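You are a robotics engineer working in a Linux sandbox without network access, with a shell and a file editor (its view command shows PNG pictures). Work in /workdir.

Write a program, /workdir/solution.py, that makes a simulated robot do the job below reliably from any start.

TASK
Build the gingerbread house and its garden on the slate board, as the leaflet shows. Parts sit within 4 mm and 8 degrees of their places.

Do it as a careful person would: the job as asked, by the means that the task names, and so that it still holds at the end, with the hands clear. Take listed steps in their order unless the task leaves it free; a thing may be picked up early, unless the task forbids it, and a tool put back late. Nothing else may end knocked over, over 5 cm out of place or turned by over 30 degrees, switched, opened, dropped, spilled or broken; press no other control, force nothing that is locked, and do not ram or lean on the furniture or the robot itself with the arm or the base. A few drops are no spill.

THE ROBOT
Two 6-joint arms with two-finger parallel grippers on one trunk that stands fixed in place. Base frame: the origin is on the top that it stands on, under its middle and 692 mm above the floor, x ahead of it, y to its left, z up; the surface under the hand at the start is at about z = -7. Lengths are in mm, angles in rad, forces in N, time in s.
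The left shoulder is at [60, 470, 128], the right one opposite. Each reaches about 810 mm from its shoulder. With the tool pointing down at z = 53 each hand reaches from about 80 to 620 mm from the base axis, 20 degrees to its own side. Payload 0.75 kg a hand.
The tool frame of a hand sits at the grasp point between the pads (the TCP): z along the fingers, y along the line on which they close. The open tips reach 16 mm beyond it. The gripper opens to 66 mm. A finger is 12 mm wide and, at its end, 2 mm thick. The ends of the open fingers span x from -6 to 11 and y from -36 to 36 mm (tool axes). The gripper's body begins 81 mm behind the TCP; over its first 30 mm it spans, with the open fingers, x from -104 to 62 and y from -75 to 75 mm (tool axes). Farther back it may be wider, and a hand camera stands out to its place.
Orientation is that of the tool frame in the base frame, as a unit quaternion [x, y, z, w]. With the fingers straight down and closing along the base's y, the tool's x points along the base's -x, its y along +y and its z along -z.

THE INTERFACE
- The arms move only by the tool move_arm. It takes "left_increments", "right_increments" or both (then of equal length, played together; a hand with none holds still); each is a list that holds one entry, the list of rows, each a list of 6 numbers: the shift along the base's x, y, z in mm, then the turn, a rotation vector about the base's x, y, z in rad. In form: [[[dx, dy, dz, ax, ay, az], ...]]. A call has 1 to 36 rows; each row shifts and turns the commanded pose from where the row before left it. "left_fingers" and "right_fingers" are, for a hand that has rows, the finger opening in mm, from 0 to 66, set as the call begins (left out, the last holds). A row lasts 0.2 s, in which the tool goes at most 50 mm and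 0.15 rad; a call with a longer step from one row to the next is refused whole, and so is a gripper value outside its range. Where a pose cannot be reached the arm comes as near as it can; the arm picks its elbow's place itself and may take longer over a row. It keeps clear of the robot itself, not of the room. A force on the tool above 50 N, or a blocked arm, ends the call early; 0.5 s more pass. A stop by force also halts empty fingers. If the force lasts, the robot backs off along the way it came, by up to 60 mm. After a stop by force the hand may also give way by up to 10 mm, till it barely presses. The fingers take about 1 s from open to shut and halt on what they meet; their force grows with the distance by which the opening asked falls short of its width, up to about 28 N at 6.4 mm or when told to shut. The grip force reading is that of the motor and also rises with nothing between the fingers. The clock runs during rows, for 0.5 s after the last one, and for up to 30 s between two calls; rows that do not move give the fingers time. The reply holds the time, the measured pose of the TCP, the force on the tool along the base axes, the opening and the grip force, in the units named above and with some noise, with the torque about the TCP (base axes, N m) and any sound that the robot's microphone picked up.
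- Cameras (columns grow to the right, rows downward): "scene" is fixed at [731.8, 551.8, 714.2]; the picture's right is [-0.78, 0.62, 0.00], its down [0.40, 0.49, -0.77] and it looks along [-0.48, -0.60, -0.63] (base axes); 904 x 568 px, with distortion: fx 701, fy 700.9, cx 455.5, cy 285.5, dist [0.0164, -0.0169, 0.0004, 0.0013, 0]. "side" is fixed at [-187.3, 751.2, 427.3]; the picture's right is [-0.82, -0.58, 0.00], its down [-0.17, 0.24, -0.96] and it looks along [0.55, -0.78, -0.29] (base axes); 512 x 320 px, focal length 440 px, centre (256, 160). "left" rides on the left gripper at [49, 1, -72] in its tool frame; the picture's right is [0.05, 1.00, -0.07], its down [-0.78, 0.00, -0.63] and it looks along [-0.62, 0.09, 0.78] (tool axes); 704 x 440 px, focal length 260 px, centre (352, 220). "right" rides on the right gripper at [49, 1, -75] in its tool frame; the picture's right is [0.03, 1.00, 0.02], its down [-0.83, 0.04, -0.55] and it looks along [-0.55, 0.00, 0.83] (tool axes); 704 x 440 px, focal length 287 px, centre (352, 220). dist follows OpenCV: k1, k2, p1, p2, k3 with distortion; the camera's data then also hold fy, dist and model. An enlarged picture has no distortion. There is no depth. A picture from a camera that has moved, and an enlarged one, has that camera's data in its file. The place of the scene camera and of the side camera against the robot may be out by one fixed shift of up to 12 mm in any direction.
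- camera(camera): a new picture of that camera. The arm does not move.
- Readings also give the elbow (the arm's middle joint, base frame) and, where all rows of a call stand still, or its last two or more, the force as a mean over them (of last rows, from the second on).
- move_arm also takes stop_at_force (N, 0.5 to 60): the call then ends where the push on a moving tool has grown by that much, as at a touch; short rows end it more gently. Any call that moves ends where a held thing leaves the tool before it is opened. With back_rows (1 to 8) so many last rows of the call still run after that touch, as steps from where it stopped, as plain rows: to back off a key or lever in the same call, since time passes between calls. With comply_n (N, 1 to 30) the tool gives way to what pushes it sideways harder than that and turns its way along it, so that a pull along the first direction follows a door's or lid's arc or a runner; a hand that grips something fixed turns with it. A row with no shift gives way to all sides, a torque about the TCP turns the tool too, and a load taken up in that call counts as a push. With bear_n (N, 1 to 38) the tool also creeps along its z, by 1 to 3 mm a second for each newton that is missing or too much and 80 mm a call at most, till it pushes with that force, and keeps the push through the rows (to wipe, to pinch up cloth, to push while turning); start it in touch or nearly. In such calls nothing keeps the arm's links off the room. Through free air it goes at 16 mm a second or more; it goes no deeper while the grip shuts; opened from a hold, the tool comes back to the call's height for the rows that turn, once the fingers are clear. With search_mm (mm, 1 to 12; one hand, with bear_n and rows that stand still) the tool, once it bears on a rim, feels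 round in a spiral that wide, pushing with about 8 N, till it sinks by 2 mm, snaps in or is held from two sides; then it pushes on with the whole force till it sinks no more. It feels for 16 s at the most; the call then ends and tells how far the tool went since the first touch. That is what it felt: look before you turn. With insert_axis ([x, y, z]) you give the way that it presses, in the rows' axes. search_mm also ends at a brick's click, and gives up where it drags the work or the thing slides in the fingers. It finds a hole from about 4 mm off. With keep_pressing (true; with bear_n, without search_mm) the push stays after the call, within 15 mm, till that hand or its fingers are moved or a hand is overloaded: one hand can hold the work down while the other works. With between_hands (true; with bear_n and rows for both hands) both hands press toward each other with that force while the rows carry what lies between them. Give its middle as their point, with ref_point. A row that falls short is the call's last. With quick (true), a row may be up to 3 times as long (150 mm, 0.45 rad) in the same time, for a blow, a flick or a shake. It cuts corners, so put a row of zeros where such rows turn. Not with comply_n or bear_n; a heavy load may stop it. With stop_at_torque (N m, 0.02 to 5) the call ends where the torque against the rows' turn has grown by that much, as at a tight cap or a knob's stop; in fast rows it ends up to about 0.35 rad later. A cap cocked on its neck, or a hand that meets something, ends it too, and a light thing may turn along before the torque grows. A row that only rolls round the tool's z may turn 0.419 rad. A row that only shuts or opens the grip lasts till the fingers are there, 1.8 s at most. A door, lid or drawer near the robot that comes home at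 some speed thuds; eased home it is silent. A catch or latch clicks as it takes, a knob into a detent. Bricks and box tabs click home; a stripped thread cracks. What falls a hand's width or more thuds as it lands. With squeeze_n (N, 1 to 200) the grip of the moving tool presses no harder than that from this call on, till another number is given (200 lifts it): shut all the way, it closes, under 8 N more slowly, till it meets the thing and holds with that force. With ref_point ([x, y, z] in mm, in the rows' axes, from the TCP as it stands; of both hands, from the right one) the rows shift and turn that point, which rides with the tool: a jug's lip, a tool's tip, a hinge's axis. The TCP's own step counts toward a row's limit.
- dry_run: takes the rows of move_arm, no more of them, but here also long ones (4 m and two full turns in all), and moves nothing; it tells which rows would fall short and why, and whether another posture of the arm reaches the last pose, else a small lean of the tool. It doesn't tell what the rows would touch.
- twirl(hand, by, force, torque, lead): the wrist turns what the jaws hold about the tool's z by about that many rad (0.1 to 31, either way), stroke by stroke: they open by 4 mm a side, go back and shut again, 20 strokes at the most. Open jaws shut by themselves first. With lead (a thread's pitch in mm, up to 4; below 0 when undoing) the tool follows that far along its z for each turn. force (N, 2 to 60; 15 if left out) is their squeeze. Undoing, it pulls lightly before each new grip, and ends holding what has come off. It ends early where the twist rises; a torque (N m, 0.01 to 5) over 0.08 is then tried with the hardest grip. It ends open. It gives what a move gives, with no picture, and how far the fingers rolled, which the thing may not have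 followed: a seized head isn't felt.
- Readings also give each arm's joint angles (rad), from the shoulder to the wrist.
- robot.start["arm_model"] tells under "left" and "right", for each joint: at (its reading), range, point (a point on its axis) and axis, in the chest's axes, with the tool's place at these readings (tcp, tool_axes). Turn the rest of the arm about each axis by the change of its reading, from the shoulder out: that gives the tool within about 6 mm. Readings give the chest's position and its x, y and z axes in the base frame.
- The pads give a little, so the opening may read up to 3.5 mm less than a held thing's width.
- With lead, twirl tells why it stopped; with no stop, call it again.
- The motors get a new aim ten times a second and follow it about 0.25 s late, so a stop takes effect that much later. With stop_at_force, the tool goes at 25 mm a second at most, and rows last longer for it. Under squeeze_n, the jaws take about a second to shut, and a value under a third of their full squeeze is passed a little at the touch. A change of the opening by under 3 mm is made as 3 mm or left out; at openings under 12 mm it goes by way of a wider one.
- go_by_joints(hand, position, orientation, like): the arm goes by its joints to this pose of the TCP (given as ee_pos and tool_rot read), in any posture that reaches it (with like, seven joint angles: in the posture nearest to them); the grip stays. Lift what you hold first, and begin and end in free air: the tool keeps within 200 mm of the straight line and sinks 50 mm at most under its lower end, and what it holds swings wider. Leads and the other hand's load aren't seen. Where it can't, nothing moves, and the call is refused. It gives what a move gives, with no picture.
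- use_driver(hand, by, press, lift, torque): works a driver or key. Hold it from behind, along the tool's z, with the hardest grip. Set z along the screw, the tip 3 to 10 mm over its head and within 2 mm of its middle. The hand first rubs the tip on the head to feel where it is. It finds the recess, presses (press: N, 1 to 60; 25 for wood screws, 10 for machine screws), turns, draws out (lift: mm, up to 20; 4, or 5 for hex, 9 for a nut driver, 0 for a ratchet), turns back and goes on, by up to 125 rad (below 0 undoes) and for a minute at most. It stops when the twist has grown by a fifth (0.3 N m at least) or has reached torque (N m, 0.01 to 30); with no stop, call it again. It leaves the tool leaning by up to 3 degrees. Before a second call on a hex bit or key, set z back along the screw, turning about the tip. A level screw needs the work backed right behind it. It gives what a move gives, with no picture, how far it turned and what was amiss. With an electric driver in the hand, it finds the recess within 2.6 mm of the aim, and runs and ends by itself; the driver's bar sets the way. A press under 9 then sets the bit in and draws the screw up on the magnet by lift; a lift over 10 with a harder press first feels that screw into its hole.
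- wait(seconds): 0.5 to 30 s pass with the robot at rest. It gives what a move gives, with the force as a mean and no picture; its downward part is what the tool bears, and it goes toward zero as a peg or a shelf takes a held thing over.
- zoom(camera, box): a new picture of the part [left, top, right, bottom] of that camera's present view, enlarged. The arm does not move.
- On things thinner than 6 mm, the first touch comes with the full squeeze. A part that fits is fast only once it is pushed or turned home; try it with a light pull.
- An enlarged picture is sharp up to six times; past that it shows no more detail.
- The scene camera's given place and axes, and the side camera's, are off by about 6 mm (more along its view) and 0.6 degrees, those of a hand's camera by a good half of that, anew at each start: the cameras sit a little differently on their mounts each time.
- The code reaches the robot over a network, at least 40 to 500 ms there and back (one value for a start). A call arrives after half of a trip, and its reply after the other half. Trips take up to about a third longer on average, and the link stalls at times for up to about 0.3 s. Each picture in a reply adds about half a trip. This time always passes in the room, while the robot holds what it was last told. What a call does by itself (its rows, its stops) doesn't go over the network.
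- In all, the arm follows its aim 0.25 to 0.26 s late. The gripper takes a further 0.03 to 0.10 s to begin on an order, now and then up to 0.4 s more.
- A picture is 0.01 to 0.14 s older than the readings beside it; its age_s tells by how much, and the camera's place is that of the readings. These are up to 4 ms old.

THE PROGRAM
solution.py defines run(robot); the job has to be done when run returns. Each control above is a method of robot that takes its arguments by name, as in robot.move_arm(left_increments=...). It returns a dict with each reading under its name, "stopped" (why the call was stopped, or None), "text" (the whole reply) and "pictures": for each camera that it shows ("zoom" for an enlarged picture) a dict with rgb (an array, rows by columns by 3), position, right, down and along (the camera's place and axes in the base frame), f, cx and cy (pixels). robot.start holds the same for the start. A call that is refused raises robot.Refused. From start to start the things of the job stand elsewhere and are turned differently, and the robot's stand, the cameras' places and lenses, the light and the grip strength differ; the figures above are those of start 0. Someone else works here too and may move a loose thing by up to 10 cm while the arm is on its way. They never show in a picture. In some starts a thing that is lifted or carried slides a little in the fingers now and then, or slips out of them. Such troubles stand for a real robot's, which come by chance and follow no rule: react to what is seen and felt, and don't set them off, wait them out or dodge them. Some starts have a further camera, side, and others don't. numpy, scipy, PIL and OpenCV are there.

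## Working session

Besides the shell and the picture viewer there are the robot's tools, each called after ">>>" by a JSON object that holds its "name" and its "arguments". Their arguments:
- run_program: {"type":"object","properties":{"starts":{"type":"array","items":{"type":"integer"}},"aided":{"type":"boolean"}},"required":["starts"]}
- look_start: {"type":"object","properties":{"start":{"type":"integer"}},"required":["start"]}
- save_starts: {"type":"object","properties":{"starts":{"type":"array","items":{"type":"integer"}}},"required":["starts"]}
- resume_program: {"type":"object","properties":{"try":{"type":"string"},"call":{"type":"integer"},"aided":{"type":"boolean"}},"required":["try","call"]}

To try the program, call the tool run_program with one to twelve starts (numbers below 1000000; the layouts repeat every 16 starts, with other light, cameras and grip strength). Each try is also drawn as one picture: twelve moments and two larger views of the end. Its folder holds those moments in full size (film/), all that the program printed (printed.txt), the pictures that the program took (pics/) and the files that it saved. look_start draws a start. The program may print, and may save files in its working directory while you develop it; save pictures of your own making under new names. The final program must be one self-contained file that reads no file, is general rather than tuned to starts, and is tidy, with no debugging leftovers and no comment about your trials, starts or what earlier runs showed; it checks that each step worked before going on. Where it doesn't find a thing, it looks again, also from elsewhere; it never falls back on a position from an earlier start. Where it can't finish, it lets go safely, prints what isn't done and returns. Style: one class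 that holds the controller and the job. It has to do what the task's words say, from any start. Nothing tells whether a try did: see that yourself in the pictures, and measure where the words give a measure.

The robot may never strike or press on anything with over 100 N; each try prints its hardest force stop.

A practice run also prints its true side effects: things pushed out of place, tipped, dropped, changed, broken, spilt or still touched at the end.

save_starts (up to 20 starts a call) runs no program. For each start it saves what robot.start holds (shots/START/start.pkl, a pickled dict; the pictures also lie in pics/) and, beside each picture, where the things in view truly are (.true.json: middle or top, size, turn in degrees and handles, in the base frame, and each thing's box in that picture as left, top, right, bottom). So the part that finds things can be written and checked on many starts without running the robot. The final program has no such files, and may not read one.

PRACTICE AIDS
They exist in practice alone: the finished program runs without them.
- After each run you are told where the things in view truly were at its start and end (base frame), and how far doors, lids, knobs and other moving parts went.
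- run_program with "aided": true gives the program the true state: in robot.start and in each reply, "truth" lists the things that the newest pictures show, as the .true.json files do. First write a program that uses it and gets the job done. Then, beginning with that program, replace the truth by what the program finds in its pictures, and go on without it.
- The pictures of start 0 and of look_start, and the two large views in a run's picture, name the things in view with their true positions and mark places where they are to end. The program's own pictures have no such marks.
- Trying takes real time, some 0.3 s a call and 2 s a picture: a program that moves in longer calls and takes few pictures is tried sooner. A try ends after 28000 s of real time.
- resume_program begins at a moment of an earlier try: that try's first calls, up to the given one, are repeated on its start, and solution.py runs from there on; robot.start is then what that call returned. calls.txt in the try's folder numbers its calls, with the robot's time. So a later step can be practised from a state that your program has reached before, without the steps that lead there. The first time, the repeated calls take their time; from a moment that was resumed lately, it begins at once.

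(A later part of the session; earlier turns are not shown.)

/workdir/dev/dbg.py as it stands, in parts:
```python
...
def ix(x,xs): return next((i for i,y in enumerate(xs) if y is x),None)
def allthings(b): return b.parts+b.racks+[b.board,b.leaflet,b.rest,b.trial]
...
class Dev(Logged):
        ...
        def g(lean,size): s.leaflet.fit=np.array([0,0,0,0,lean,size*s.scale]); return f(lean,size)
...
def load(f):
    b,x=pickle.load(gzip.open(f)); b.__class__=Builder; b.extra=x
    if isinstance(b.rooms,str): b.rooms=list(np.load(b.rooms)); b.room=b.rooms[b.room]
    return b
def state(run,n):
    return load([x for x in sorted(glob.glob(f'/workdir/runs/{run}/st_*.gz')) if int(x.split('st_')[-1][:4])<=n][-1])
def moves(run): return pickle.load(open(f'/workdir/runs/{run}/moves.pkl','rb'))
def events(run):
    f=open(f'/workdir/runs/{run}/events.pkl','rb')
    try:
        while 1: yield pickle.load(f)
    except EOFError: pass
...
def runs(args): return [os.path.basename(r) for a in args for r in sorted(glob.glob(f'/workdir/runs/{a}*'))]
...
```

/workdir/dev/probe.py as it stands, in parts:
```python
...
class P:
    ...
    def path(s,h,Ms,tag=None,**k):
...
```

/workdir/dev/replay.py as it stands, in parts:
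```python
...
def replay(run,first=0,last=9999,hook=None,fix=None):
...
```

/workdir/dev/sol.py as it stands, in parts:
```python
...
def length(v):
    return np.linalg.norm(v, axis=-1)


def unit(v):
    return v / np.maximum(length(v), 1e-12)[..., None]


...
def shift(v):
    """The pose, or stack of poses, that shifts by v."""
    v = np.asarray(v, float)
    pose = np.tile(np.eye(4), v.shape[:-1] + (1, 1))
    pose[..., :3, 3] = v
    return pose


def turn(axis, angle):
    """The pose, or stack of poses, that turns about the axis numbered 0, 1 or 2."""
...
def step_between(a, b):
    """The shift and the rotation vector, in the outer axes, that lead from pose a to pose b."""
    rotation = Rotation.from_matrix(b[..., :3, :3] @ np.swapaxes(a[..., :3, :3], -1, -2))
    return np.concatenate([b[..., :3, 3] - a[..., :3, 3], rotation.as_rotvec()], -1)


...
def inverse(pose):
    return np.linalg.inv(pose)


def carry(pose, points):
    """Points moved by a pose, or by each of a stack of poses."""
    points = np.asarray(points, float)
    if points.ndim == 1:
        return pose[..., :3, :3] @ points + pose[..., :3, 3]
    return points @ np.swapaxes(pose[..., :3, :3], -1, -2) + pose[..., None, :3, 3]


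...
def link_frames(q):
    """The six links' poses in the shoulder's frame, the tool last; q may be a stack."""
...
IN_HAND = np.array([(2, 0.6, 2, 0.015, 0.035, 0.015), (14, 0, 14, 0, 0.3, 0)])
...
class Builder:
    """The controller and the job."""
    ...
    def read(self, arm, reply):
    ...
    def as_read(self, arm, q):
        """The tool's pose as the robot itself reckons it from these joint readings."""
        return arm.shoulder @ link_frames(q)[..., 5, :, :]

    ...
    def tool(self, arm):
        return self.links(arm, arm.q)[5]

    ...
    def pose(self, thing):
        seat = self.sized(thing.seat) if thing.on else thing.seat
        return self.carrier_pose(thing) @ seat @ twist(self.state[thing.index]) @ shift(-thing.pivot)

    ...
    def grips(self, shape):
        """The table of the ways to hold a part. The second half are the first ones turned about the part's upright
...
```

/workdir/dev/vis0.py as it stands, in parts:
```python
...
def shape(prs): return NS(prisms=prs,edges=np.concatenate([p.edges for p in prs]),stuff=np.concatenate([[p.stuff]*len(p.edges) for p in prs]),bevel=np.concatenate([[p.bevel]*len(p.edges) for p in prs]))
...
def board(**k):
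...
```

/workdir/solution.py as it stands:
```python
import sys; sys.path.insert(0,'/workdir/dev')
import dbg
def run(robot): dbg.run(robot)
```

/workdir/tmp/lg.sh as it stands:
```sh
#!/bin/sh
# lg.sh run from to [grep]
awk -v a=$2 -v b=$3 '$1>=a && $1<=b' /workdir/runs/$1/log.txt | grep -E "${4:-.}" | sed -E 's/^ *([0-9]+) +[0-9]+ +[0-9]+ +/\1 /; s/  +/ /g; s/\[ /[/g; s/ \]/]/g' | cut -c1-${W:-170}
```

View /workdir/tmp/m.png

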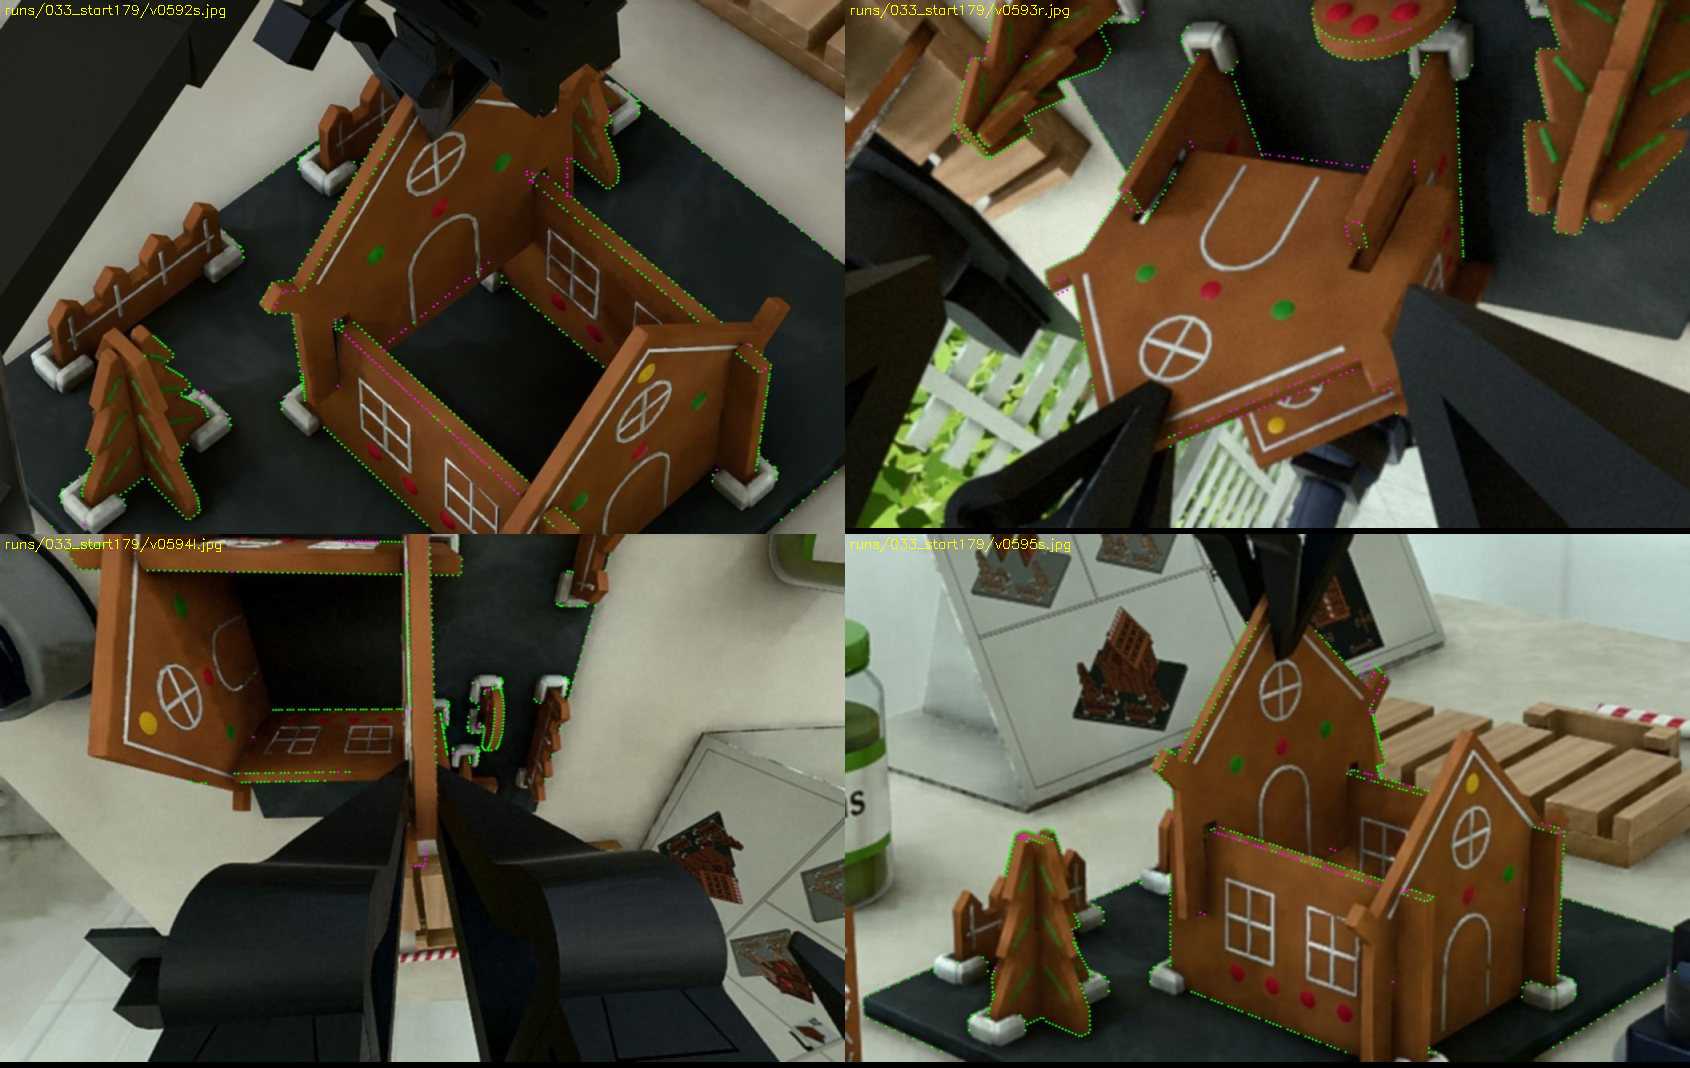

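```bash
cd /workdir && cat > tmp/g4.py <<'EOF'
import sys; sys.path[:0]=['/workdir/dev']
from dbg import *
np.set_printoptions(precision=1,suppress=True,linewidth=200)
run,n0,n1,n=sys.argv[1],*map(int,sys.argv[2:5])
b=state(run,n); p=b.arms[1].held or b.arms[0].held; arm=p.arm; i=ix(p,allthings(b))
for e in events(run):
    if e['name']!='look' or not n0<e['n']<n1: continue
    for a,(a.q,a.gap) in zip(b.arms,e['arms']): pass
    M=e['poses'][i].copy(); mid=carry(M,p.shape.middle); M[:3,:3]/=b.scale; B=e['poses'][ix(b.board,allthings(b))]
    held=inverse(M)@b.tool(arm)
    t=min((t for t in e['truth'] if p.kind in t['name']),key=lambda t:length(mid-t['centre']),default=None); tb=[t for t in e['truth'] if 'slate' in t['name']]
    if t and tb:
        yb=np.degrees(np.arctan2(B[1,0],B[0,0])); 
        rel=turn(2,-np.radians(tb[0]['yaw']))[:3,:3]@(np.array(t['centre'])-tb[0]['centre']); mine=turn(2,-np.radians(yb))[:3,:3]@(mid-carry(B,b.board.shape.middle))
        print(e['n'],'gap',arm.gap,'pad',carry(held,PAD),'y axis',np.degrees(held[:3,1][::2]),'| mine',mine,'yaw %.1f tilt %.1f'%(np.degrees(np.arctan2(M[1,0],M[0,0]))-yb,np.degrees(np.arccos(min(1,M[2,2]/length(M[:3,2]))))),'| true',rel,t['yaw']-tb[0]['yaw'],t['tilt'])
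EOF
python3 tmp/g4.py 033_start179 518 660 600; sh tmp/lg.sh 033_start179 518 540 "fuse|gap" | cut -c1-100;  sh tmp/lg.sh 033_start179 605 658 "fuse|gap" | cut -c1-70; python3 tmp/g4.py 033_start178 555 640 599; cat src/50_see.py | sed -n '/def search/,/^    def [a-z_]*(self.*):$/p' | head -60
```

```text
520 gap 65.9 pad [-11.5  74.9 124.5] y axis [-55.5  -8.2] | mine [316.7 -83.5  70.9] yaw 25.8 tilt 0.0 | true [317.6 -81.6  71. ] 26.0 0
523 gap 18.5 pad [  6.    0.5 150.3] y axis [-0.5 -0.3] | mine [317.1 -83.6  70.8] yaw 25.8 tilt 0.1 | true [317.6 -81.6  71. ] 26.0 0
533 gap 4.8 pad [ -0.3   0.5 107.6] y axis [-0.9 -1.7] | mine [ -1.5 -14.8 169.3] yaw 1.3 tilt 1.7 | true [ -0.2 -13.  169. ] 1.0 0
540 gap 4.8 pad [ -1.    0.6 106.8] y axis [-1.1 -1.8] | mine [  0.9 -11.  150.3] yaw 0.1 tilt 0.2 | true [  1.8 -10.  150. ] -1.0 2
546 gap 4.8 pad [ -0.8   0.4 107.6] y axis [-1.  -1.7] | mine [ -1.7 -12.  144.1] yaw -0.0 tilt 1.4 | true [ -1.2 -11.  143. ] -1.0 2
551 gap 4.8 pad [ -1.1   1.  107.3] y axis [-1.1 -1.7] | mine [ -0.8 -12.4 148.5] yaw 0.0 tilt 0.3 | true [  0.8 -11.  148. ] -1.0 1
557 gap 4.8 pad [ -1.1   0.9 107.5] y axis [-1.3 -1.8] | mine [  0.3 -11.3 140.3] yaw 0.1 tilt 0.1 | true [  1.8 -10.  139. ] -1.0 2
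565 gap 4.8 pad [ -1.    0.5 107.9] y axis [-1.4 -1.8] | mine [ -0.2 -11.  110.1] yaw 0.3 tilt 0.2 | true [  0.8 -10.  109. ] -1.0 2
573 gap 4.8 pad [ -1.5   0.4 107. ] y axis [-1.2 -1.8] | mine [  0.2 -11.1 110.3] yaw -0.2 tilt 1.6 | true [  0.8 -10.  109. ] -1.0 2
582 gap 4.8 pad [ -1.3   0.8 106.4] y axis [-1.3 -1.9] | mine [ -1.1 -11.8 110.7] yaw 0.1 tilt 2.1 | true [ -0.2 -11.  110. ] -1.0 2
591 gap 4.8 pad [ -0.9   0.1 106.4] y axis [-1.1 -1.7] | mine [ -1.1 -11.8 109.4] yaw 0.0 tilt 1.5 | true [ -0.2 -11.  108. ] -1.0 2
607 gap 4.8 pad [ -1.1   0.2 107.9] y axis [-0.4 -1.6] | mine [ -2.2 -13.9 172.7] yaw 0.1 tilt 2.6 | true [ -1.2 -13.  172. ] 0.0 2
614 gap 4.8 pad [ -1.5   0.4 107.3] y axis [-1.  -1.7] | mine [  1.1 -12.1 149.9] yaw 0.5 tilt 0.2 | true [  1.8 -11.  149. ] 0.0 2
620 gap 4.8 pad [ -1.7  -0.4 107.7] y axis [-0.  -0.4] | mine [ -1.8 -10.1 138.8] yaw -0.6 tilt 5.2 | true [ -1.2 -10.  138. ] 0.0 5
628 gap 4.8 pad [ -1.8   0.1 108.3] y axis [ 0.1 -0.2] | mine [  1.2 -11.3 106.7] yaw -0.2 tilt 0.6 | true [  1.8 -11.  106. ] 0.0 1
635 gap 4.8 pad [ -2.   -0.1 108.1] y axis [ 0.1 -0.2] | mine [  0.2 -10.6 107.8] yaw -0.0 tilt 0.4 | true [  0.8 -11.  108. ] 0.0 1
647 gap 4.8 pad [ -2.    0.  107.6] y axis [ 0.  -0.1] | mine [  0.6 -10.6  67.1] yaw -0.1 tilt 0.4 | true [  0.8 -11.   67. ] 0.0 0
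654 gap 13.7 pad [ -5.3  -0.4 147.9] y axis [ 0.4 -0.9] | mine [  0.3 -11.2  66.7] yaw -0.3 tilt 0.4 | true [  0.8 -11.   67. ] 0.0 1
518 fuse sc93 ri88 le91 si86 | bo:321/0.96/0.1 si:491/0.90/0.1 si:464/0.92/0.1 ga:491/0.84/0.9
519 travel left 13 gap 13.3 q [-1.37 0.08 2.1 0.71 1.62 0.98]
520 set_fingers left 1 gap 65.9
521 fuse le96 | wi:14/1.00/0.7 ga:189/0.98/0.7 ro:146/0.96/0.8
522 set_fingers left 1 gap 18.5
523 travel left 16 gap 18.5 q [-0.47 -0.31 2.09 -0.17 1.21 0.72]
524 fuse le89 | wi:175/0.97/0.6 ga:98/1.00/0.5 ro:105/0.70/0.5
528 set_fingers left 1 gap 4.8
529 set_fingers left 1 gap 4.8
532 travel left 12 gap 4.8 q [-1.16 0.45 0.94 -0.12 1.58 0.42]
533 travel right 4 gap 65.9 q [0.65 0.4 1.34 0.73 1.43 -2.31]
537 fuse sc85 ri86 le93 si79 | ga*:589/0.75/2.2 bo:462/0.93/0.1 to:150/0.91/0.2 lo:185/0.95/0.2 lo:1
606 travel left 3 gap 4.8 q [-1.18 0.59 0.69 -0.08 1.8 0.41]
607 travel right 6 gap 65.9 q [0.54 0.53 1.27 0.82 1.61 -1.99]
611 fuse sc85 ri83 le90 si82 | ga*:573/0.81/2.1 bo:477/0.95/0.2 to:155
618 fuse sc81 ri84 le90 si79 | ga*:495/0.72/0.9 bo:471/0.92/0.1 to:148
624 fuse sc92 ri82 le86 si89 | ga*:456/0.84/4.0 bo:455/0.93/0.0 to:137
632 fuse sc84 ri81 le86 si88 | ga*:435/0.80/0.7 bo:340/0.96/0.1 to:103
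639 fuse sc86 ri82 le87 si89 | ga*:429/0.81/0.6 bo:348/0.96/0.1 to:107
651 fuse sc84 ri82 le83 si88 | ga*:402/0.78/0.2 bo:259/0.95/0.1 to:89/
652 set_fingers left 1 gap 13.7
658 fuse sc85 ri81 le86 si87 | bo:287/0.97/0.2 to:117/0.85/0.1 lo:79/0
567 gap 5.8 pad [ -0.3  -0.  110.5] y axis [0.  0.3] | mine [ -0.5 -10.4 170.4] yaw -0.4 tilt 0.2 | true [ -0.2 -10.8 170. ] 0.0 0
574 gap 5.8 pad [  0.7  -0.4 110.8] y axis [-0.1  0.1] | mine [ -0.3 -11.9 147.6] yaw -0.0 tilt 0.1 | true [ -0.4 -13.  147. ] 0.0 0
580 gap 5.8 pad [  0.3   0.  110.5] y axis [-0.   0.1] | mine [  0.5 -13.9 141.6] yaw 0.0 tilt 0.4 | true [  0.3 -14.9 141. ] 0.0 0
588 gap 5.8 pad [ -0.3   0.1 111.1] y axis [ 0.1 -0.1] | mine [  0.5 -12.  106.9] yaw -0.1 tilt 0.4 | true [  0.6 -12.6 107. ] 0.0 0
607 gap 6.0 pad [ -0.3  -0.4 117.6] y axis [ 0.1 -0.2] | mine [ -0.3 -11.3 164.2] yaw 0.2 tilt 0.7 | true [  0.2 -11.7 164. ] 0.0 1
614 gap 6.0 pad [  0.1  -0.3 117.5] y axis [-0.  -0.2] | mine [ -0.3 -10.1 148.6] yaw -0.0 tilt 0.1 | true [ -0.2 -10.8 149. ] 0.0 1
621 gap 5.8 pad [  0.4  -0.1 117.4] y axis [ 0.  -0.2] | mine [  0.2 -11.4 139.3] yaw 0.2 tilt 0.2 | true [  0.2 -11.7 139. ] 0.0 0
629 gap 5.8 pad [ -0.1   0.8 117.7] y axis [ 0.1 -0.1] | mine [  0.3 -11.  108.6] yaw 0.1 tilt 0.3 | true [  0.8 -10.4 109. ] 0.0 0
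    def search(self, things, pictures, frame, spread, count=1200):
        """The rigid motion of the things, within about this spread along and about the frame's axes, that
        lays their outlines best on the pictures; and the mean contrast there."""
        tracks = [track for picture in pictures for track in self.outlines(picture, things, 25 + 60 // len(things))]
        if not tracks:
            return np.eye(4), 0.0
        tries = self.random.uniform(-1, 1, (count, 6))
        tries *= np.abs(tries) * spread
        tries[0] = 0
        for width, share in ((3.0, 0.15), (2.2, 0.08), (1.5, 0.04), (1.0, 0.02), (0.7, 0)):
            scores = self.outline_scores(tracks, frame @ twist(tries) @ inverse(frame), width)
            best = tries[np.argsort(-scores)[:10]]
            tries = np.r_[best, np.repeat(best, 18, 0) + self.random.normal(size=(180, 6)) * spread * share]
        return frame @ twist(best[0]) @ inverse(frame), scores.max() / sum(len(track.cues) for track in tracks)
```

```bash
cd /workdir && cat src/50_see.py
```

```text
    # ------------------------------------------------------------------------------------------ seeing

    def snap(self, name, points=None, rim=25):
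        """A picture from a camera, enlarged onto the points if any are given; None if it can't see them."""
        camera = self.cameras[name]
        pose = self.lens_pose(camera)
        low, high = np.zeros(2), camera.size
        if points is not None:
            pixels, depth = project(Record(pose=pose, f=camera.f, centre=camera.centre), points)
            if not in_frame(camera, pixels, depth).any():
                return None
            half = np.maximum(np.ptp(pixels, axis=0) / 2 + rim * camera.f / max(depth.mean(), 50), camera.size / 12)
            half = camera.size * min((half / camera.size).max(), 0.5)
            middle = np.clip((pixels.min(0) + pixels.max(0)) / 2, half, camera.size - half)
            low, high = middle - half, middle + half
        data = self.robot.zoom(camera=name, box=[int(round(v)) for v in (*low, *high)])["pictures"]["zoom"]
        return self.develop(camera, data)

    def develop(self, camera, data):
        rgb = cv2.GaussianBlur(np.asarray(data["rgb"], np.float32), (0, 0), 0.7)
        return Record(camera=camera, rgb=rgb, tones=np.float16(tones(rgb)), f=data["f"],
                      centre=np.array([data["cx"], data["cy"]]) - 0.5, size=np.array(rgb.shape[1::-1]),
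                      q=camera.arm.q if camera.arm else None, stands=self.stands(), pose=self.lens_pose(camera))

    def locate(self, pictures):
        """Brings the poses from which the pictures were taken up to date with the state."""
        for picture in pictures:
            picture.pose = self.lens_pose(picture.camera, picture.q)

    def stands(self):
        return [(arm, arm.q, arm.gap) for arm in self.arms]

    def behind_robot(self, eye, points, stands):
        """Which of the points the arms hide from the eye."""
        hidden = np.zeros(len(points), bool)
        for arm, q, gap in stands:
            back = inverse(self.links(arm, q))
            eyes, ends = carry(back, eye), carry(back, points)
            own = length(eyes[5]) < 110
            for link, planes in LINK_SOLIDS[:5] if own else LINK_SOLIDS:
                hidden |= crosses(planes, eyes[link], ends[link], 5)
            for side, planes in FINGER_SOLIDS:
                aside = Y * side * gap / 2
                hidden |= crosses(planes, eyes[5] - aside, ends[5] - aside, 1.2 if own else 2.5)
        return hidden

    def first_hits(self, eye, points):
        """How far behind each point the eye's ray meets a thing (below 0: before it), and its stuff."""
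        first, stuff = np.full(len(points), np.inf), np.full(len(points), TABLE)
        for thing in self.things:
            back = inverse(self.model(thing))
            at, met = shape_hits(thing.shape, carry(back, eye), (points - eye) @ back[:3, :3].T)
            first, stuff = np.minimum(at, first), np.where(at < first, met, stuff)
        return (first - 1) * length(points - eye), stuff

    def edge_points(self, thing, eye, samples):
        """Where these samples of the thing's edges show from the eye, and their normals across the view.
        A normal leads out of the thing, or at a crease away from the face that looks upwards."""
        model = self.model(thing)
        point, along, first, second = np.moveaxis(thing.shape.edges[samples] @ model[:3, :3].T / self.scale, 1, 0)
        point = point * self.scale + model[:3, 3]
        view = unit(point - eye)
        crease = dot(first, view) * dot(second, view) > 0
        outward = np.where(crease[:, None], np.sign(first - second)[:, 2:] * (second - first), first + second)
        normal = unit(np.cross(along, view))
        normal *= np.sign(dot(normal, outward))[:, None]
        corner = (first + second) / (1 + dot(first, second))[:, None]
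        bulge = np.where(crease[:, None], unit(corner), normal) - corner
        return point + thing.shape.bevel[samples, None] * self.scale * bulge, normal

    def outlines(self, picture, things, most=140):
        """For each of the things, the samples of its edges that should stand out in the picture."""
        eye, drafts = picture.pose[:3, 3], []
        for thing in things:
            model = self.model(thing)
            point, along, first, second = np.moveaxis(thing.shape.edges, 1, 0)
            view, up = unit(point - carry(inverse(model), eye)), unit(model[2, :3])
            shown = np.array([dot(first, view), dot(second, view)])
            rise = np.array([first @ up, second @ up])
            lit = ((rise > 0.6) & (shown < -0.25)).any(0) & np.isin(thing.shape.stuff, (GINGER, WOOD))
            crease = lit & (shown < -0.2).all(0) & (rise.min(0) < 0.3)
            pixels, depth = project(picture, carry(model, point))
            samples = np.flatnonzero(((shown[0] * shown[1] < 0) | crease) & (np.abs(dot(along, view)) < 0.95)
                                     & in_frame(picture, pixels, depth) & (depth < 2.2 * picture.f))
            limit = most * (2 + 3 * (len(thing.shape.solids) > 1))
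            if len(samples) > limit:
                samples = samples[np.linspace(0, len(samples) - 1, limit).astype(int)]
            if len(samples):
                drafts.append((thing, samples, crease[samples], lit[samples], *self.edge_points(thing, eye, samples)))
        if not drafts:
            return []
        beside = np.concatenate([point + 1.2 * normal * ~crease[:, None] for _, _, crease, _, point, normal in drafts])
        gaps, stuffs = self.first_hits(eye, beside)
        gaps[self.behind_robot(eye, beside, picture.stands)] = -np.inf
        cuts, found = np.cumsum([len(draft[1]) for draft in drafts])[:-1], []
        for draft, gap, behind in zip(drafts, np.split(gaps, cuts), np.split(stuffs, cuts)):
            thing, samples, crease, lit, point, normal = draft
            stuff = thing.shape.stuff[samples]
            step = crease | (lit & (behind == stuff) & (gap > 3))
            cues = np.where(step, LIT, CUES[stuff, behind])
            kept = (cues != NO_CUE) & (gap > np.where(stuff == CLIP, 2, -2))
            if kept.sum() >= 4:
                found.append(Record(thing=thing, picture=picture, samples=samples[kept], cues=cues[kept],
                                    points=point[kept], normals=normal[kept]))
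        return found

    def linearise(self, track):
        """Works out how the track's points move across their normals, in pixels, as the state changes."""
        picture = track.picture
        track.pixels, depth = project(picture, track.points)
        flat = (track.normals @ picture.pose[:3, :3])[:, :2]
        track.across, track.grain = unit(flat), picture.f / depth
        gain = track.normals * (track.grain / length(flat))[:, None]
        track.rows = np.c_[gain, np.cross(track.points, gain), dot(gain, track.points)]
        track.motion = self.thing_motion(track.thing) - self.lens_motion(picture)
        track.state = self.state

    def fuse(self, pictures, things):
        """Fits the state to the things' outlines in the pictures. Each thing is left with the count of its
        edge samples that should show and the share that did; things that don't match are left out."""
        self.locate(pictures)
        tracks = [track for picture in pictures for track in self.outlines(picture, things)]
        prior = self.state
        for thing in things:
            thing.shown, thing.matched = 0, 0.0
        while tracks:
            covariance = self.settle_tracks(pictures, tracks)
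            for thing in things:
                hits = [track.hits for track in tracks if track.thing is thing]
                if hits:
                    thing.shown, thing.matched = sum(map(len, hits)), np.concatenate(hits).mean()
            for picture in pictures:
                hits = [track.hits for track in tracks if track.picture is picture]
                picture.matched = np.concatenate([[0]] + hits).mean()
            sound = [track for track in tracks if track.picture.camera.arm or track.picture.matched > 0.55]
            if len(sound) == len(tracks):
                sound = [track for track in tracks if track.thing.matched > 0.4]
            if len(sound) == len(tracks):
                self.covariance = covariance
                break
            tracks, self.state = sound, prior
        self.locate(pictures)
        return tracks

    def settle_tracks(self, pictures, tracks):
        """Draws the outlines onto the edges near them, with an ever narrower reach."""
        prior = self.state
        for breadths in np.geomspace(1.3, 0.06, 9).reshape(3, 3):
            self.locate(pictures)
            for track in tracks:
                self.gather_edges(track, breadths[0])
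            for breadth in breadths:
                for track in tracks:
                    self.weigh_edges(track, breadth)
                self.state, covariance = self.correct(prior, tracks)
        return covariance

    def gather_edges(self, track, breadth):
        """Collects the picture's edges near the track, as far out as the doubt about its place calls for."""
        track.points, track.normals = self.edge_points(track.thing, track.picture.pose[:3, 3], track.samples)
        self.linearise(track)
        doubt = track.motion @ self.covariance @ track.motion.T
        track.doubt = np.minimum(np.sqrt(np.abs(dot(track.rows @ doubt, track.rows))), 16)
        track.noise = np.hypot(0.45, 0.15 * track.grain)
        reach = (2.2 * breadth * track.doubt + 3 * track.noise).max() + 1
        track.where, track.fit = edge_candidates(track.picture, track.pixels, track.across, track.cues, reach)

    def weigh_edges(self, track, breadth):
        """Lets those edges vote, by their nearness, for the offset of each of the track's points."""
        width = np.hypot(1.5 * track.noise, breadth * track.doubt)
        expected = track.rows @ (track.motion @ (self.state - track.state))
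        votes = track.fit * np.exp(-0.5 * ((track.where - expected[:, None]) / width[:, None]) ** 2)
        total = votes.sum(1)
        track.offsets, track.hits = dot(votes, track.where) / (total + 1e-12), total > 0.12
        track.weights = total / (total + 0.15) * (1.5 / width) ** 2 / (1 + len(total) / 40)

    def outline_scores(self, tracks, motions, width):
        """For each rigid motion of the tracks' outlines, the summed contrast across them."""
        total = np.zeros(len(motions))
        for track in tracks:
            picture = track.picture
            reach = np.maximum(width, 1.3 * length(track.points - picture.pose[:3, 3]) / picture.f)[:, None]
            lens = np.c_[np.eye(3)[:, :2] * picture.f, np.r_[picture.centre, 1]] @ inverse(picture.pose)[:3]
            views = (lens @ motions).astype(np.float32).reshape(-1, 4)
            pixels = []
            for points in (track.points - reach * track.normals, track.points + reach * track.normals):
                seen = (views @ np.c_[points, np.ones(len(points))].T.astype(np.float32)).reshape(len(motions), 3, -1)
                pixels.append(np.moveaxis(seen[:, :2] / np.maximum(seen[:, 2:], 1), 1, -1))
            total += contrast(picture, *pixels, track.cues).sum(1)
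        return total

    def search(self, things, pictures, frame, spread, count=1200):
        """The rigid motion of the things, within about this spread along and about the frame's axes, that
        lays their outlines best on the pictures; and the mean contrast there."""
        tracks = [track for picture in pictures for track in self.outlines(picture, things, 25 + 60 // len(things))]
        if not tracks:
            return np.eye(4), 0.0
        tries = self.random.uniform(-1, 1, (count, 6))
        tries *= np.abs(tries) * spread
        tries[0] = 0
        for width, share in ((3.0, 0.15), (2.2, 0.08), (1.5, 0.04), (1.0, 0.02), (0.7, 0)):
            scores = self.outline_scores(tracks, frame @ twist(tries) @ inverse(frame), width)
            best = tries[np.argsort(-scores)[:10]]
            tries = np.r_[best, np.repeat(best, 18, 0) + self.random.normal(size=(180, 6)) * spread * share]
        return frame @ twist(best[0]) @ inverse(frame), scores.max() / sum(len(track.cues) for track in tracks)
```

```bash
cd /workdir && cat dev/replay.py; cat > tmp/g5.py <<'EOF'
import sys; sys.path[:0]=['/workdir/dev']
from dbg import *
np.set_printoptions(precision=1,suppress=True,linewidth=200)
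import collections; D=collections.defaultdict(list)
for run in runs(['025','030','033']):
    try: b=load(sorted(glob.glob(f'runs/{run}/st_*end.gz'))[-1])
    except Exception as e: continue
    T=allthings(b); held={}
    for e in events(run):
        if e['name']=='note_held': held[e['args'][1][2]]=[e['args'][0][2],0]
        if e['name']=='note_placed': held.pop(e['args'][0][2],None)
        if e['name']=='look' and len(e['shots'])>1:
            for a,(a.q,a.gap) in zip(b.arms,e['arms']): pass
            for i,h in held.items():
                h[1]+=1
                if i in e['poses'] and h[1]==2:
                    M=e['poses'][i].copy(); M[:3,:3]/=length(M[:3,0]); H=inverse(M)@b.tool(b.arms[h[0]])
                    D[T[i].kind].append((length(np.degrees(H[:3,1][::2])),run[-3:],e['n']))
for k,v in D.items():
    v.sort(); a=np.array([x[0] for x in v]); print(k,len(a),np.percentile(a,[50,75,90]).round(2).tolist(),[(round(float(x[0]),1),)+x[1:] for x in v[-4:]])
EOF
python3 tmp/g5.py
```

```text
"""offline replay of the estimator on a logged aided run: python3 dev/replay.py 020 ..."""
import sys; sys.path[:0]=['/workdir/dev','/workdir/tmp']
from dbg import *
def replay(run,first=0,last=9999,hook=None,fix=None):
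    f=[x for x in sorted(glob.glob(f'/workdir/runs/{run}/st_*plan.gz')) if int(x.split('st_')[-1][:4])>=first][0]
    n0=int(f.split('st_')[-1][:4]); b=fresh(load(f)); Zf=zoomfiles(run); out=[]; off=np.zeros(3)
    for e in events(run):
        if e['n']<=n0: continue
        if e['n']>last or e['name'].startswith('find'): break
        for a,(a.q,a.gap) in zip(b.arms,e['arms']): pass
        args=[dec(b,x) for x in e['args']]; kw={k:dec(b,x) for k,x in e['kw'].items()}
        if e['name']!='look': getattr(b,e['name'])(*args,**kw); continue
        b.snap=lambda name,*a: b.develop(b.cameras[name],u.load(Zf[e['shots'][name]])) if name in e['shots'] else None
        if fix: args=fix(b,e,args)
        seats=[(t,t.seat,b.middle(t)) for t in b.things]; P=b.look(*args,**kw)
        seen=[t for t in b.things if t.shown>20]; E=np.array([err(b,t,e['truth'])[:3] for t in seen]).reshape(-1,3)
        ref=np.array([x for t,x in zip(seen,E) if not t.arm and length(x)<15]).reshape(-1,3)
        if len(ref)>2: off=np.median(ref,0)
        r=dict(n=e['n'],jumps=[(t.kind[:3]+'*'*bool(t.arm),length(b.middle(t)-m),length(err(b,t,e['truth'])[:3]-off)) for t,s,m in seats if t.seat is not s],
               errs=[(t.kind[:3]+'*'*bool(t.arm),x-off,t.shown,t.matched,len(P)) for t,x in zip(seen,E)])
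        out.append(r)
        if hook: hook(b,e,P,r)
    return b,out
def job(run):
    b,out=replay(run,last=int(os.environ.get('LAST',780)))
    s=run+' jumps '+' '.join('%d%s:%.0f>%.0f'%(r['n'],*j) for r in out for j in r['jumps'])
    s+='\n   errs '+' '.join('%d%s:%.0f(%.2f)'%(r['n'],k,length(x),m) for r in out for k,x,sh,m,_ in r['errs'] if length(x)>3.2 and k[:3] not in('wid','nar','boa'))[:400]
    H=np.array([length(x) for r in out for k,x,*_ in r['errs'] if k[-1]=='*']); s+='\n   held rms %.2f max %.1f'%(np.sqrt(np.nanmean(H**2)),np.nanmax(H))
    print(s,flush=True); pickle.dump(out,open(f'/workdir/tmp/rep_{run}.pkl','wb'))
if __name__=='__main__':
    import multiprocessing as mp
    mp.Pool(2).map(job,runs(sys.argv[1:]),1)
toadstool 31 [0.74, 0.96, 1.62] [(1.6, '161', 65), (1.7, '158', 61), (1.8, '165', 63), (1.9, '162', 61)]
fence 62 [0.6, 0.89, 1.34] [(1.5, '179', 102), (1.6, '161', 155), (1.6, '165', 146), (1.8, '161', 106)]
lower tree half 62 [0.58, 0.78, 1.16] [(1.6, '152', 256), (1.7, '165', 186), (1.8, '161', 195), (2.1, '161', 238)]
upper tree half 63 [0.54, 0.83, 1.2] [(1.4, '179', 335), (1.5, '153', 282), (1.5, '180', 362), (1.5, '173', 371)]
side wall 60 [0.31, 0.47, 0.59] [(0.9, '162', 454), (1.0, '170', 397), (1.2, '161', 423), (1.6, '161', 465)]
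gable 62 [0.29, 0.46, 0.65] [(1.0, '168', 527), (1.2, '161', 518), (2.0, '179', 614), (2.1, '179', 540)]
roof panel 58 [0.26, 0.36, 0.46] [(0.5, '168', 690), (0.8, '150', 652), (1.0, '168', 649), (1.1, '155', 655)]
candy stick 29 [0.45, 0.71, 1.13] [(1.1, '160', 756), (1.2, '162', 746), (1.2, '165', 688), (1.8, '169', 682)]
```

```bash
cd /workdir && cat > tmp/g6.py <<'EOF'
import sys; sys.path[:0]=['/workdir/dev']
from replay import *
import sol
np.set_printoptions(precision=1,suppress=True,linewidth=200)
def job(a):
    run,n0,n1,sig=a
    sol.IN_HAND[0,[3,5]]=sig; L=[]
    for k in('note_held',):
        pass
    orig=Builder.note_held
    Builder.note_held=lambda s,arm,part,grip,play=None: orig(s,arm,part,s.grips(part.shape) and grip,sol.IN_HAND)
    lo=Builder.loosen
    Builder.loosen=lambda s,i,d: lo(s,i,sol.IN_HAND[0]/3 if len(d)==6 and abs(d[3]-.005)<1e-6 else d)
    def hook(b,e,P,r):
        for k,x,sh,m,_ in r['errs']:
            if k[-1]=='*':
                arm=[a for a in b.arms if a.held][0]; H=inverse(b.pose(arm.held))@b.tool(arm)
                L.append('%d%s:%.2f/%.1f/%.1f°'%(e['n'],'J'*bool(r['jumps']),m,length(x),length(np.degrees(H[:3,1][::2]))))
    replay(run,n0,n1,hook); print(run,sig,*L,flush=True)
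import multiprocessing as mp
mp.Pool(2,maxtasksperchild=1).map(job,[(*c,s) for c in (('033_start179',518,625),('033_start179',85,135),('033_start179',315,360),('033_start180',345,400)) for s in (.015,.005)],1)
EOF
OMP_NUM_THREADS=1 python3 tmp/g6.py
```

```text
033_start179 0.005 533:0.84/0.8/0.2° 540:0.82/0.3/0.2° 546:0.80/1.0/0.2° 551:0.82/0.6/0.2° 557:0.81/0.9/0.2° 565:0.82/0.7/0.2° 573:0.79/0.9/0.2° 582:0.79/0.4/0.2° 591:0.76/1.0/0.1° 607:0.86/0.9/0.1° 614:0.86/0.7/0.1° 620J:0.82/1.1/0.3°
033_start179 0.015 533:0.75/2.7/2.0° 540:0.75/1.8/2.1° 546:0.74/2.0/2.1° 551:0.76/2.3/2.1° 557:0.72/2.4/2.1° 565:0.68/2.0/2.3° 573:0.70/2.3/2.3° 582:0.68/2.0/2.3° 591:0.71/2.2/2.1° 607:0.87/0.9/0.3° 614:0.86/0.7/0.2° 620J:0.82/1.1/0.5°
033_start179 0.015
033_start179 0.005
033_start179 0.015
033_start179 0.005
033_start180 0.015
033_start180 0.005
```

```bash
cd /workdir
python3 - <<'EOF'
s=open('tmp/g6.py').read()
s=s.replace("L.append('%d%s:%.2f/%.1f/%.1f°'%(e['n'],'J'*bool(r['jumps']),m,length(x),length(np.degrees(H[:3,1][::2]))))","L.append((m,length(x),length(np.degrees(H[:3,1][::2]))))")
s=s.replace("print(run,sig,*L,flush=True)","L=np.array(L); print(run,sig,'match %.3f min %.2f | err rms %.2f max %.1f | ang %.2f'%(L[:,0].mean(),L[:,0].min(),np.sqrt(np.nanmean(L[:,1]**2)),np.nanmax(L[:,1]),L[:,2].mean()),flush=True)")
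s=s[:s.index("mp.Pool")]+"mp.Pool(2,maxtasksperchild=1).map(job,[(c,0,760,s) for c in ('030_start161','030_start165','033_start180','033_start172') for s in (.015,.005)],1)\n"
open('tmp/g7.py','w').write(s)
EOF
OMP_NUM_THREADS=1 python3 tmp/g7.py
```

```text
033_start180 0.005 match 0.878 min 0.52 | err rms 0.85 max 1.8 | ang 0.28
033_start180 0.015 match 0.878 min 0.54 | err rms 0.85 max 2.0 | ang 0.47
033_start172 0.015 match 0.866 min 0.62 | err rms 0.96 max 2.3 | ang 0.43
033_start172 0.005 match 0.865 min 0.62 | err rms 0.94 max 2.1 | ang 0.19multiprocessing.pool.RemoteTraceback: 
"""
Traceback (most recent call last):
  File "/workdir/tmp/g7.py", line 19, in job
    replay(run,n0,n1,hook); L=np.array(L); print(run,sig,'match %.3f min %.2f | err rms %.2f max %.1f | ang %.2f'%(L[:,0].mean(),L[:,0].min(),np.sqrt(np.nanmean(L[:,1]**2)),np.nanmax(L[:,1]),L[:,2].mean()),flush=True)
    ~~~~~~^^^^^^^^^^^^^^^^
  File "/workdir/dev/replay.py", line 12, in replay
    if e['name']!='look': getattr(b,e['name'])(*args,**kw); continue
                          ~~~~~~~~~~~~~~~~~~~~^^^^^^^^^^^^
  File "/workdir/tmp/g7.py", line 11, in <lambda>
    Builder.note_held=lambda s,arm,part,grip,play=None: orig(s,arm,part,s.grips(part.shape) and grip,sol.IN_HAND)
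                                                        ~~~~^^^^^^^^^^^^^^^^^^^^^^^^^^^^^^^^^^^^^^^^^^^^^^^^^^^^^
  File "/workdir/dev/sol.py", line 2037, in note_held
    pads, spot = self.tool(arm) @ shift(PAD), grips.poses[grip] @ shift(PAD)
                                              ~~~~~~~~~~~^^^^^^
IndexError: arrays used as indices must be of integer (or boolean) type
"""

The above exception was the direct cause of the following exception:

Traceback (most recent call last):
  File "/workdir/tmp/g7.py", line 21, in <module>
    mp.Pool(2,maxtasksperchild=1).map(job,[(c,0,760,s) for c in ('030_start161','030_start165','033_start180','033_start172') for s in (.015,.005)],1)
    ~~~~~~~~~~~~~~~~~~~~~~~~~~~~~~~~~^^^^^^^^^^^^^^^^^^^^^^^^^^^^^^^^^^^^^^^^^^^^^^^^^^^^^^^^^^^^^^^^^^^^^^^^^^^^^^^^^^^^^^^^^^^^^^^^^^^^^^^^^^^^^^^^^
IndexError: arrays used as indices must be of integer (or boolean) type
```

```bash
cd /workdir && cat > dev/probe_pole.py <<'EOF'
import sys; sys.path.insert(0,'/workdir/dev')
from dbg import *
def run(robot):
    b=Builder(robot); f=open('pole.txt','w')
    for arm in b.arms:
        for rest in ([.87,.63,-.41,1.6,-1.69],[0,1.48,-.24,1.07,1.33],[.4,1.33,0,1.4,0],[-.3,2.2,0,1.2,0]):
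            ws=np.arange(1.0,1.9,.03); way=[np.r_[-arm.side*w,rest] for w in ws]
            poses=[arm.command]+[b.as_read(arm,q) for q in way]
            rows=[step_between(a,c).tolist() for a,c in zip(poses,poses[1:])]
            r=robot.dry_run(**{arm.name+'_increments':[rows]})
            print(arm.name,rest,'\n',r['text'],'\n',file=f)
EOF
cp dev/probe_pole.py solution.py
```

```text
(no output)
```

>>> {"name": "run_program", "arguments": {"starts": [173], "aided": true}}

```text
start 173: the program ran to its end; ended at 2 s after 8 calls; force stops 0; side effects: none; picture: runs/034_start173/film.png
truly, at the start (base frame, mm): slate board middle [221.0, 67.0, 1.0], turned -173.0 degrees; gingerbread side wall middle [281.0, 387.0, 46.0], turned 79.0 degrees; gingerbread side wall middle [366.0, 371.0, 46.0], turned -101.0 degrees; gingerbread gable middle [451.0, 355.0, 74.0], turned 79.0 degrees; gingerbread gable middle [494.0, 347.0, 74.0], turned 79.0 degrees; gingerbread lower tree half middle [556.0, -201.0, 48.0], turned -79.0 degrees; gingerbread lower tree half middle [516.0, -209.0, 48.0], turned 101.0 degrees; gingerbread upper tree half middle [476.0, -217.0, 48.0], turned 101.0 degrees; gingerbread upper tree half middle [437.0, -224.0, 48.0], turned -79.0 degrees; gingerbread fence middle [318.0, -247.0, 26.0], turned 101.0 degrees; gingerbread fence middle [358.0, -239.0, 26.0], turned 101.0 degrees; gingerbread toadstool middle [397.0, -232.0, 29.0], turned 101.0 degrees; gingerbread roof panel middle [323.0, 379.0, 50.0], turned -101.0 degrees; gingerbread roof panel middle [408.0, 363.0, 50.0], turned 79.0 degrees; candy stick middle [218.0, -89.0, 3.0], turned -138.0 degrees; narrow biscuit rack middle [437.0, -224.0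, 6.0], turned -79.0 degrees
truly, at the end (base frame, mm): slate board middle [221.0, 67.0, 1.0], turned -173.0 degrees; gingerbread side wall middle [281.0, 387.0, 46.0], turned 79.0 degrees; gingerbread side wall middle [366.0, 371.0, 46.0], turned -101.0 degrees; gingerbread gable middle [451.0, 355.0, 74.0], turned 79.0 degrees; gingerbread gable middle [494.0, 347.0, 74.0], turned 79.0 degrees; gingerbread lower tree half middle [556.0, -201.0, 48.0], turned -79.0 degrees; gingerbread lower tree half middle [516.0, -209.0, 48.0], turned 101.0 degrees; gingerbread upper tree half middle [476.0, -217.0, 48.0], turned 101.0 degrees; gingerbread upper tree half middle [437.0, -224.0, 48.0], turned -79.0 degrees; gingerbread fence middle [318.0, -247.0, 26.0], turned 101.0 degrees; gingerbread fence middle [358.0, -239.0, 26.0], turned 101.0 degrees; gingerbread toadstool middle [397.0, -232.0, 29.0], turned 101.0 degrees; gingerbread roof panel middle [323.0, 379.0, 50.0], turned -101.0 degrees; gingerbread roof panel middle [408.0, 363.0, 50.0], turned 79.0 degrees; candy stick middle [218.0, -89.0, 3.0], turned -138.0 degrees; narrow biscuit rack middle [437.0, -224.0, 6.0], turned -79.0 degrees
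```

```bash
cd /workdir && cut -c1-520 runs/034_start173/pole.txt | head -60
```

```text
left [0.87, 0.63, -0.41, 1.6, -1.69] 
 left hand would fall short: row 1, 2, 3, 4, 5, 6, 7, 8, 9, 10, 11, 12, 13, 14, 15, 16, 17, 18, 19, 20, 21, 22, 23, 24, 25, 26, 27, 28, 29, 30 (row 1: the arm would meet the other arm; short by 59.0 mm and 0.157 rad; no clear posture reaches the last pose from here; it does with the tool turned by [-0.401, -0.297, 0.14] rad about the base axes) 

left [0, 1.48, -0.24, 1.07, 1.33] 
 left hand would fall short: row 26, 27, 28, 29, 30 (row 26: the arm would meet the robot's body; short by 5.0 mm and 0.017 rad; no clear posture reaches the last pose from here; it does with the tool turned by [-0.314, -0.279, 0.314] rad about the base axes) 

left [0.4, 1.33, 0, 1.4, 0] 
 left hand would fall short: row 21, 22, 23, 24, 25, 26, 27, 28, 29, 30 (row 21: the arm would meet the robot's body; short by 9.0 mm and 0.017 rad; no clear posture reaches the last pose from here) 

left [-0.3, 2.2, 0, 1.2, 0] 
 every row is in reach 

right [0.87, 0.63, -0.41, 1.6, -1.69] 
 right hand would fall short: row 25, 26, 27, 28, 29, 30 (row 25: the arm would meet the robot's body; short by 15.0 mm and 0.035 rad; no clear posture reaches the last pose from here) 

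right [0, 1.48, -0.24, 1.07, 1.33] 
 right hand would fall short: row 29, 30 (row 29: the arm would meet the robot's body; short by 14.0 mm and 0.035 rad; no clear posture reaches the last pose from here) 

right [0.4, 1.33, 0, 1.4, 0] 
 right hand would fall short: row 21, 22, 23, 24, 25, 26, 27, 28, 29, 30 (row 21: the arm would meet the robot's body; short by 7.0 mm and 0.017 rad; no clear posture reaches the last pose from here) 

right [-0.3, 2.2, 0, 1.2, 0] 
 every row is in reach 
```

```bash
cd /workdir && cat > tmp/g8.py <<'EOF'
import sys; sys.path[:0]=['/workdir/dev']
from dbg import *
np.set_printoptions(precision=1,suppress=True,linewidth=200)
def balls(side,q):
    F=(shift(SHOULDER*(1,side,1))@link_frames(q))[LINK_BALLS[:,0].astype(int)]
    return (F[:,:3,:3]@LINK_BALLS[:,1:4,None])[...,0]+F[:,:3,3]
R=LINK_BALLS[:,4]
def pole(c):
    d=unit(np.array([-.266,0,1])); v=c-(10,0,-7); g=length(v-np.outer(v@d,d))-22-R; return round(g.min()),int(g.argmin())
for side,rest,w in ((1,[0,1.48,-.24,1.07,1.33],1.735),(1,[.4,1.33,0,1.4,0],1.585),(-1,[.87,.63,-.41,1.6,-1.69],1.69),(-1,[0,1.48,-.24,1.07,1.33],1.81),(-1,[.4,1.33,0,1.4,0],1.585)):
    print(pole(balls(side,np.r_[-side*w,rest])),end=' ')
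print()
for run in runs(['029_start106','029_start96','030','033']):
    try: M=moves(run)
    except Exception: continue
    halts=[int(l.split()[0]) for l in open(f'runs/{run}/log.txt') if 'out of reach' in l and 'TOLD' in l]
    Q={}; L=[]
    for m in M:
        Q[m['arm']]=m['cmd']
        if len(Q)==2:
            a,c=balls(1,Q['left']),balls(-1,Q['right']); D=cdist(a,c)-R-R[:,None]
            L.append((round(D.min()),m['n'],tuple(map(int,np.unravel_index(D.argmin(),D.shape))),min(pole(a),pole(c))))
    print(run,'min',sorted(L)[0][:3],'pole',min(x[3] for x in L),'HALTS',[x for x in L if x[1] in halts][:2])
EOF
python3 tmp/g8.py
```

```text
(12, 22) (-10, 13) (5, 10) (-6, 19) (-10, 19) 
029_start106 min (56, 109, (22, 12)) pole (57, 13) HALTS []
029_start96 min (121, 13, (13, 19)) pole (62, 19) HALTS []
030_start160 min (10, 596, (13, 22)) pole (34, 10) HALTS []
030_start161 min (16, 728, (20, 20)) pole (53, 12) HALTS []
030_start162 min (0, 334, (22, 20)) pole (46, 12) HALTS []
030_start164 min (15, 707, (20, 20)) pole (11, 12) HALTS []
030_start165 min (13, 482, (13, 22)) pole (40, 10) HALTS []
030_start166 min (22, 324, (12, 20)) pole (37, 25) HALTS []
030_start167 min (14, 245, (22, 13)) pole (93, 12) HALTS []
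030_start168 min (-7, 364, (20, 22)) pole (27, 13) HALTS []
030_start169 min (17, 54, (13, 22)) pole (23, 11) HALTS []
030_start170 min (41, 707, (19, 22)) pole (51, 12) HALTS []
030_start171 min (17, 183, (22, 22)) pole (62, 13) HALTS []
033_start172 min (26, 157, (22, 19)) pole (23, 11) HALTS []
033_start173 min (5, 238, (20, 22)) pole (5, 10) HALTS [(81, 214, (13, 13), (6, 10)), (81, 215, (13, 13), (6, 10))]
033_start174 min (8, 268, (22, 22)) pole (18, 20) HALTS []
033_start175 min (41, 241, (22, 13)) pole (27, 12) HALTS []
033_start176 min (-5, 287, (22, 19)) pole (46, 20) HALTS []
033_start177 min (13, 119, (22, 19)) pole (9, 12) HALTS []
033_start178 min (13, 59, (12, 22)) pole (51, 12) HALTS []
033_start179 min (-6, 247, (22, 19)) pole (25, 10) HALTS []
033_start180 min (-14, 750, (22, 20)) pole (23, 12) HALTS []
033_start181 min (20, 489, (13, 19)) pole (27, 12) HALTS [(40, 429, (12, 22), (142, 20)), (35, 430, (12, 22), (133, 20))]
```

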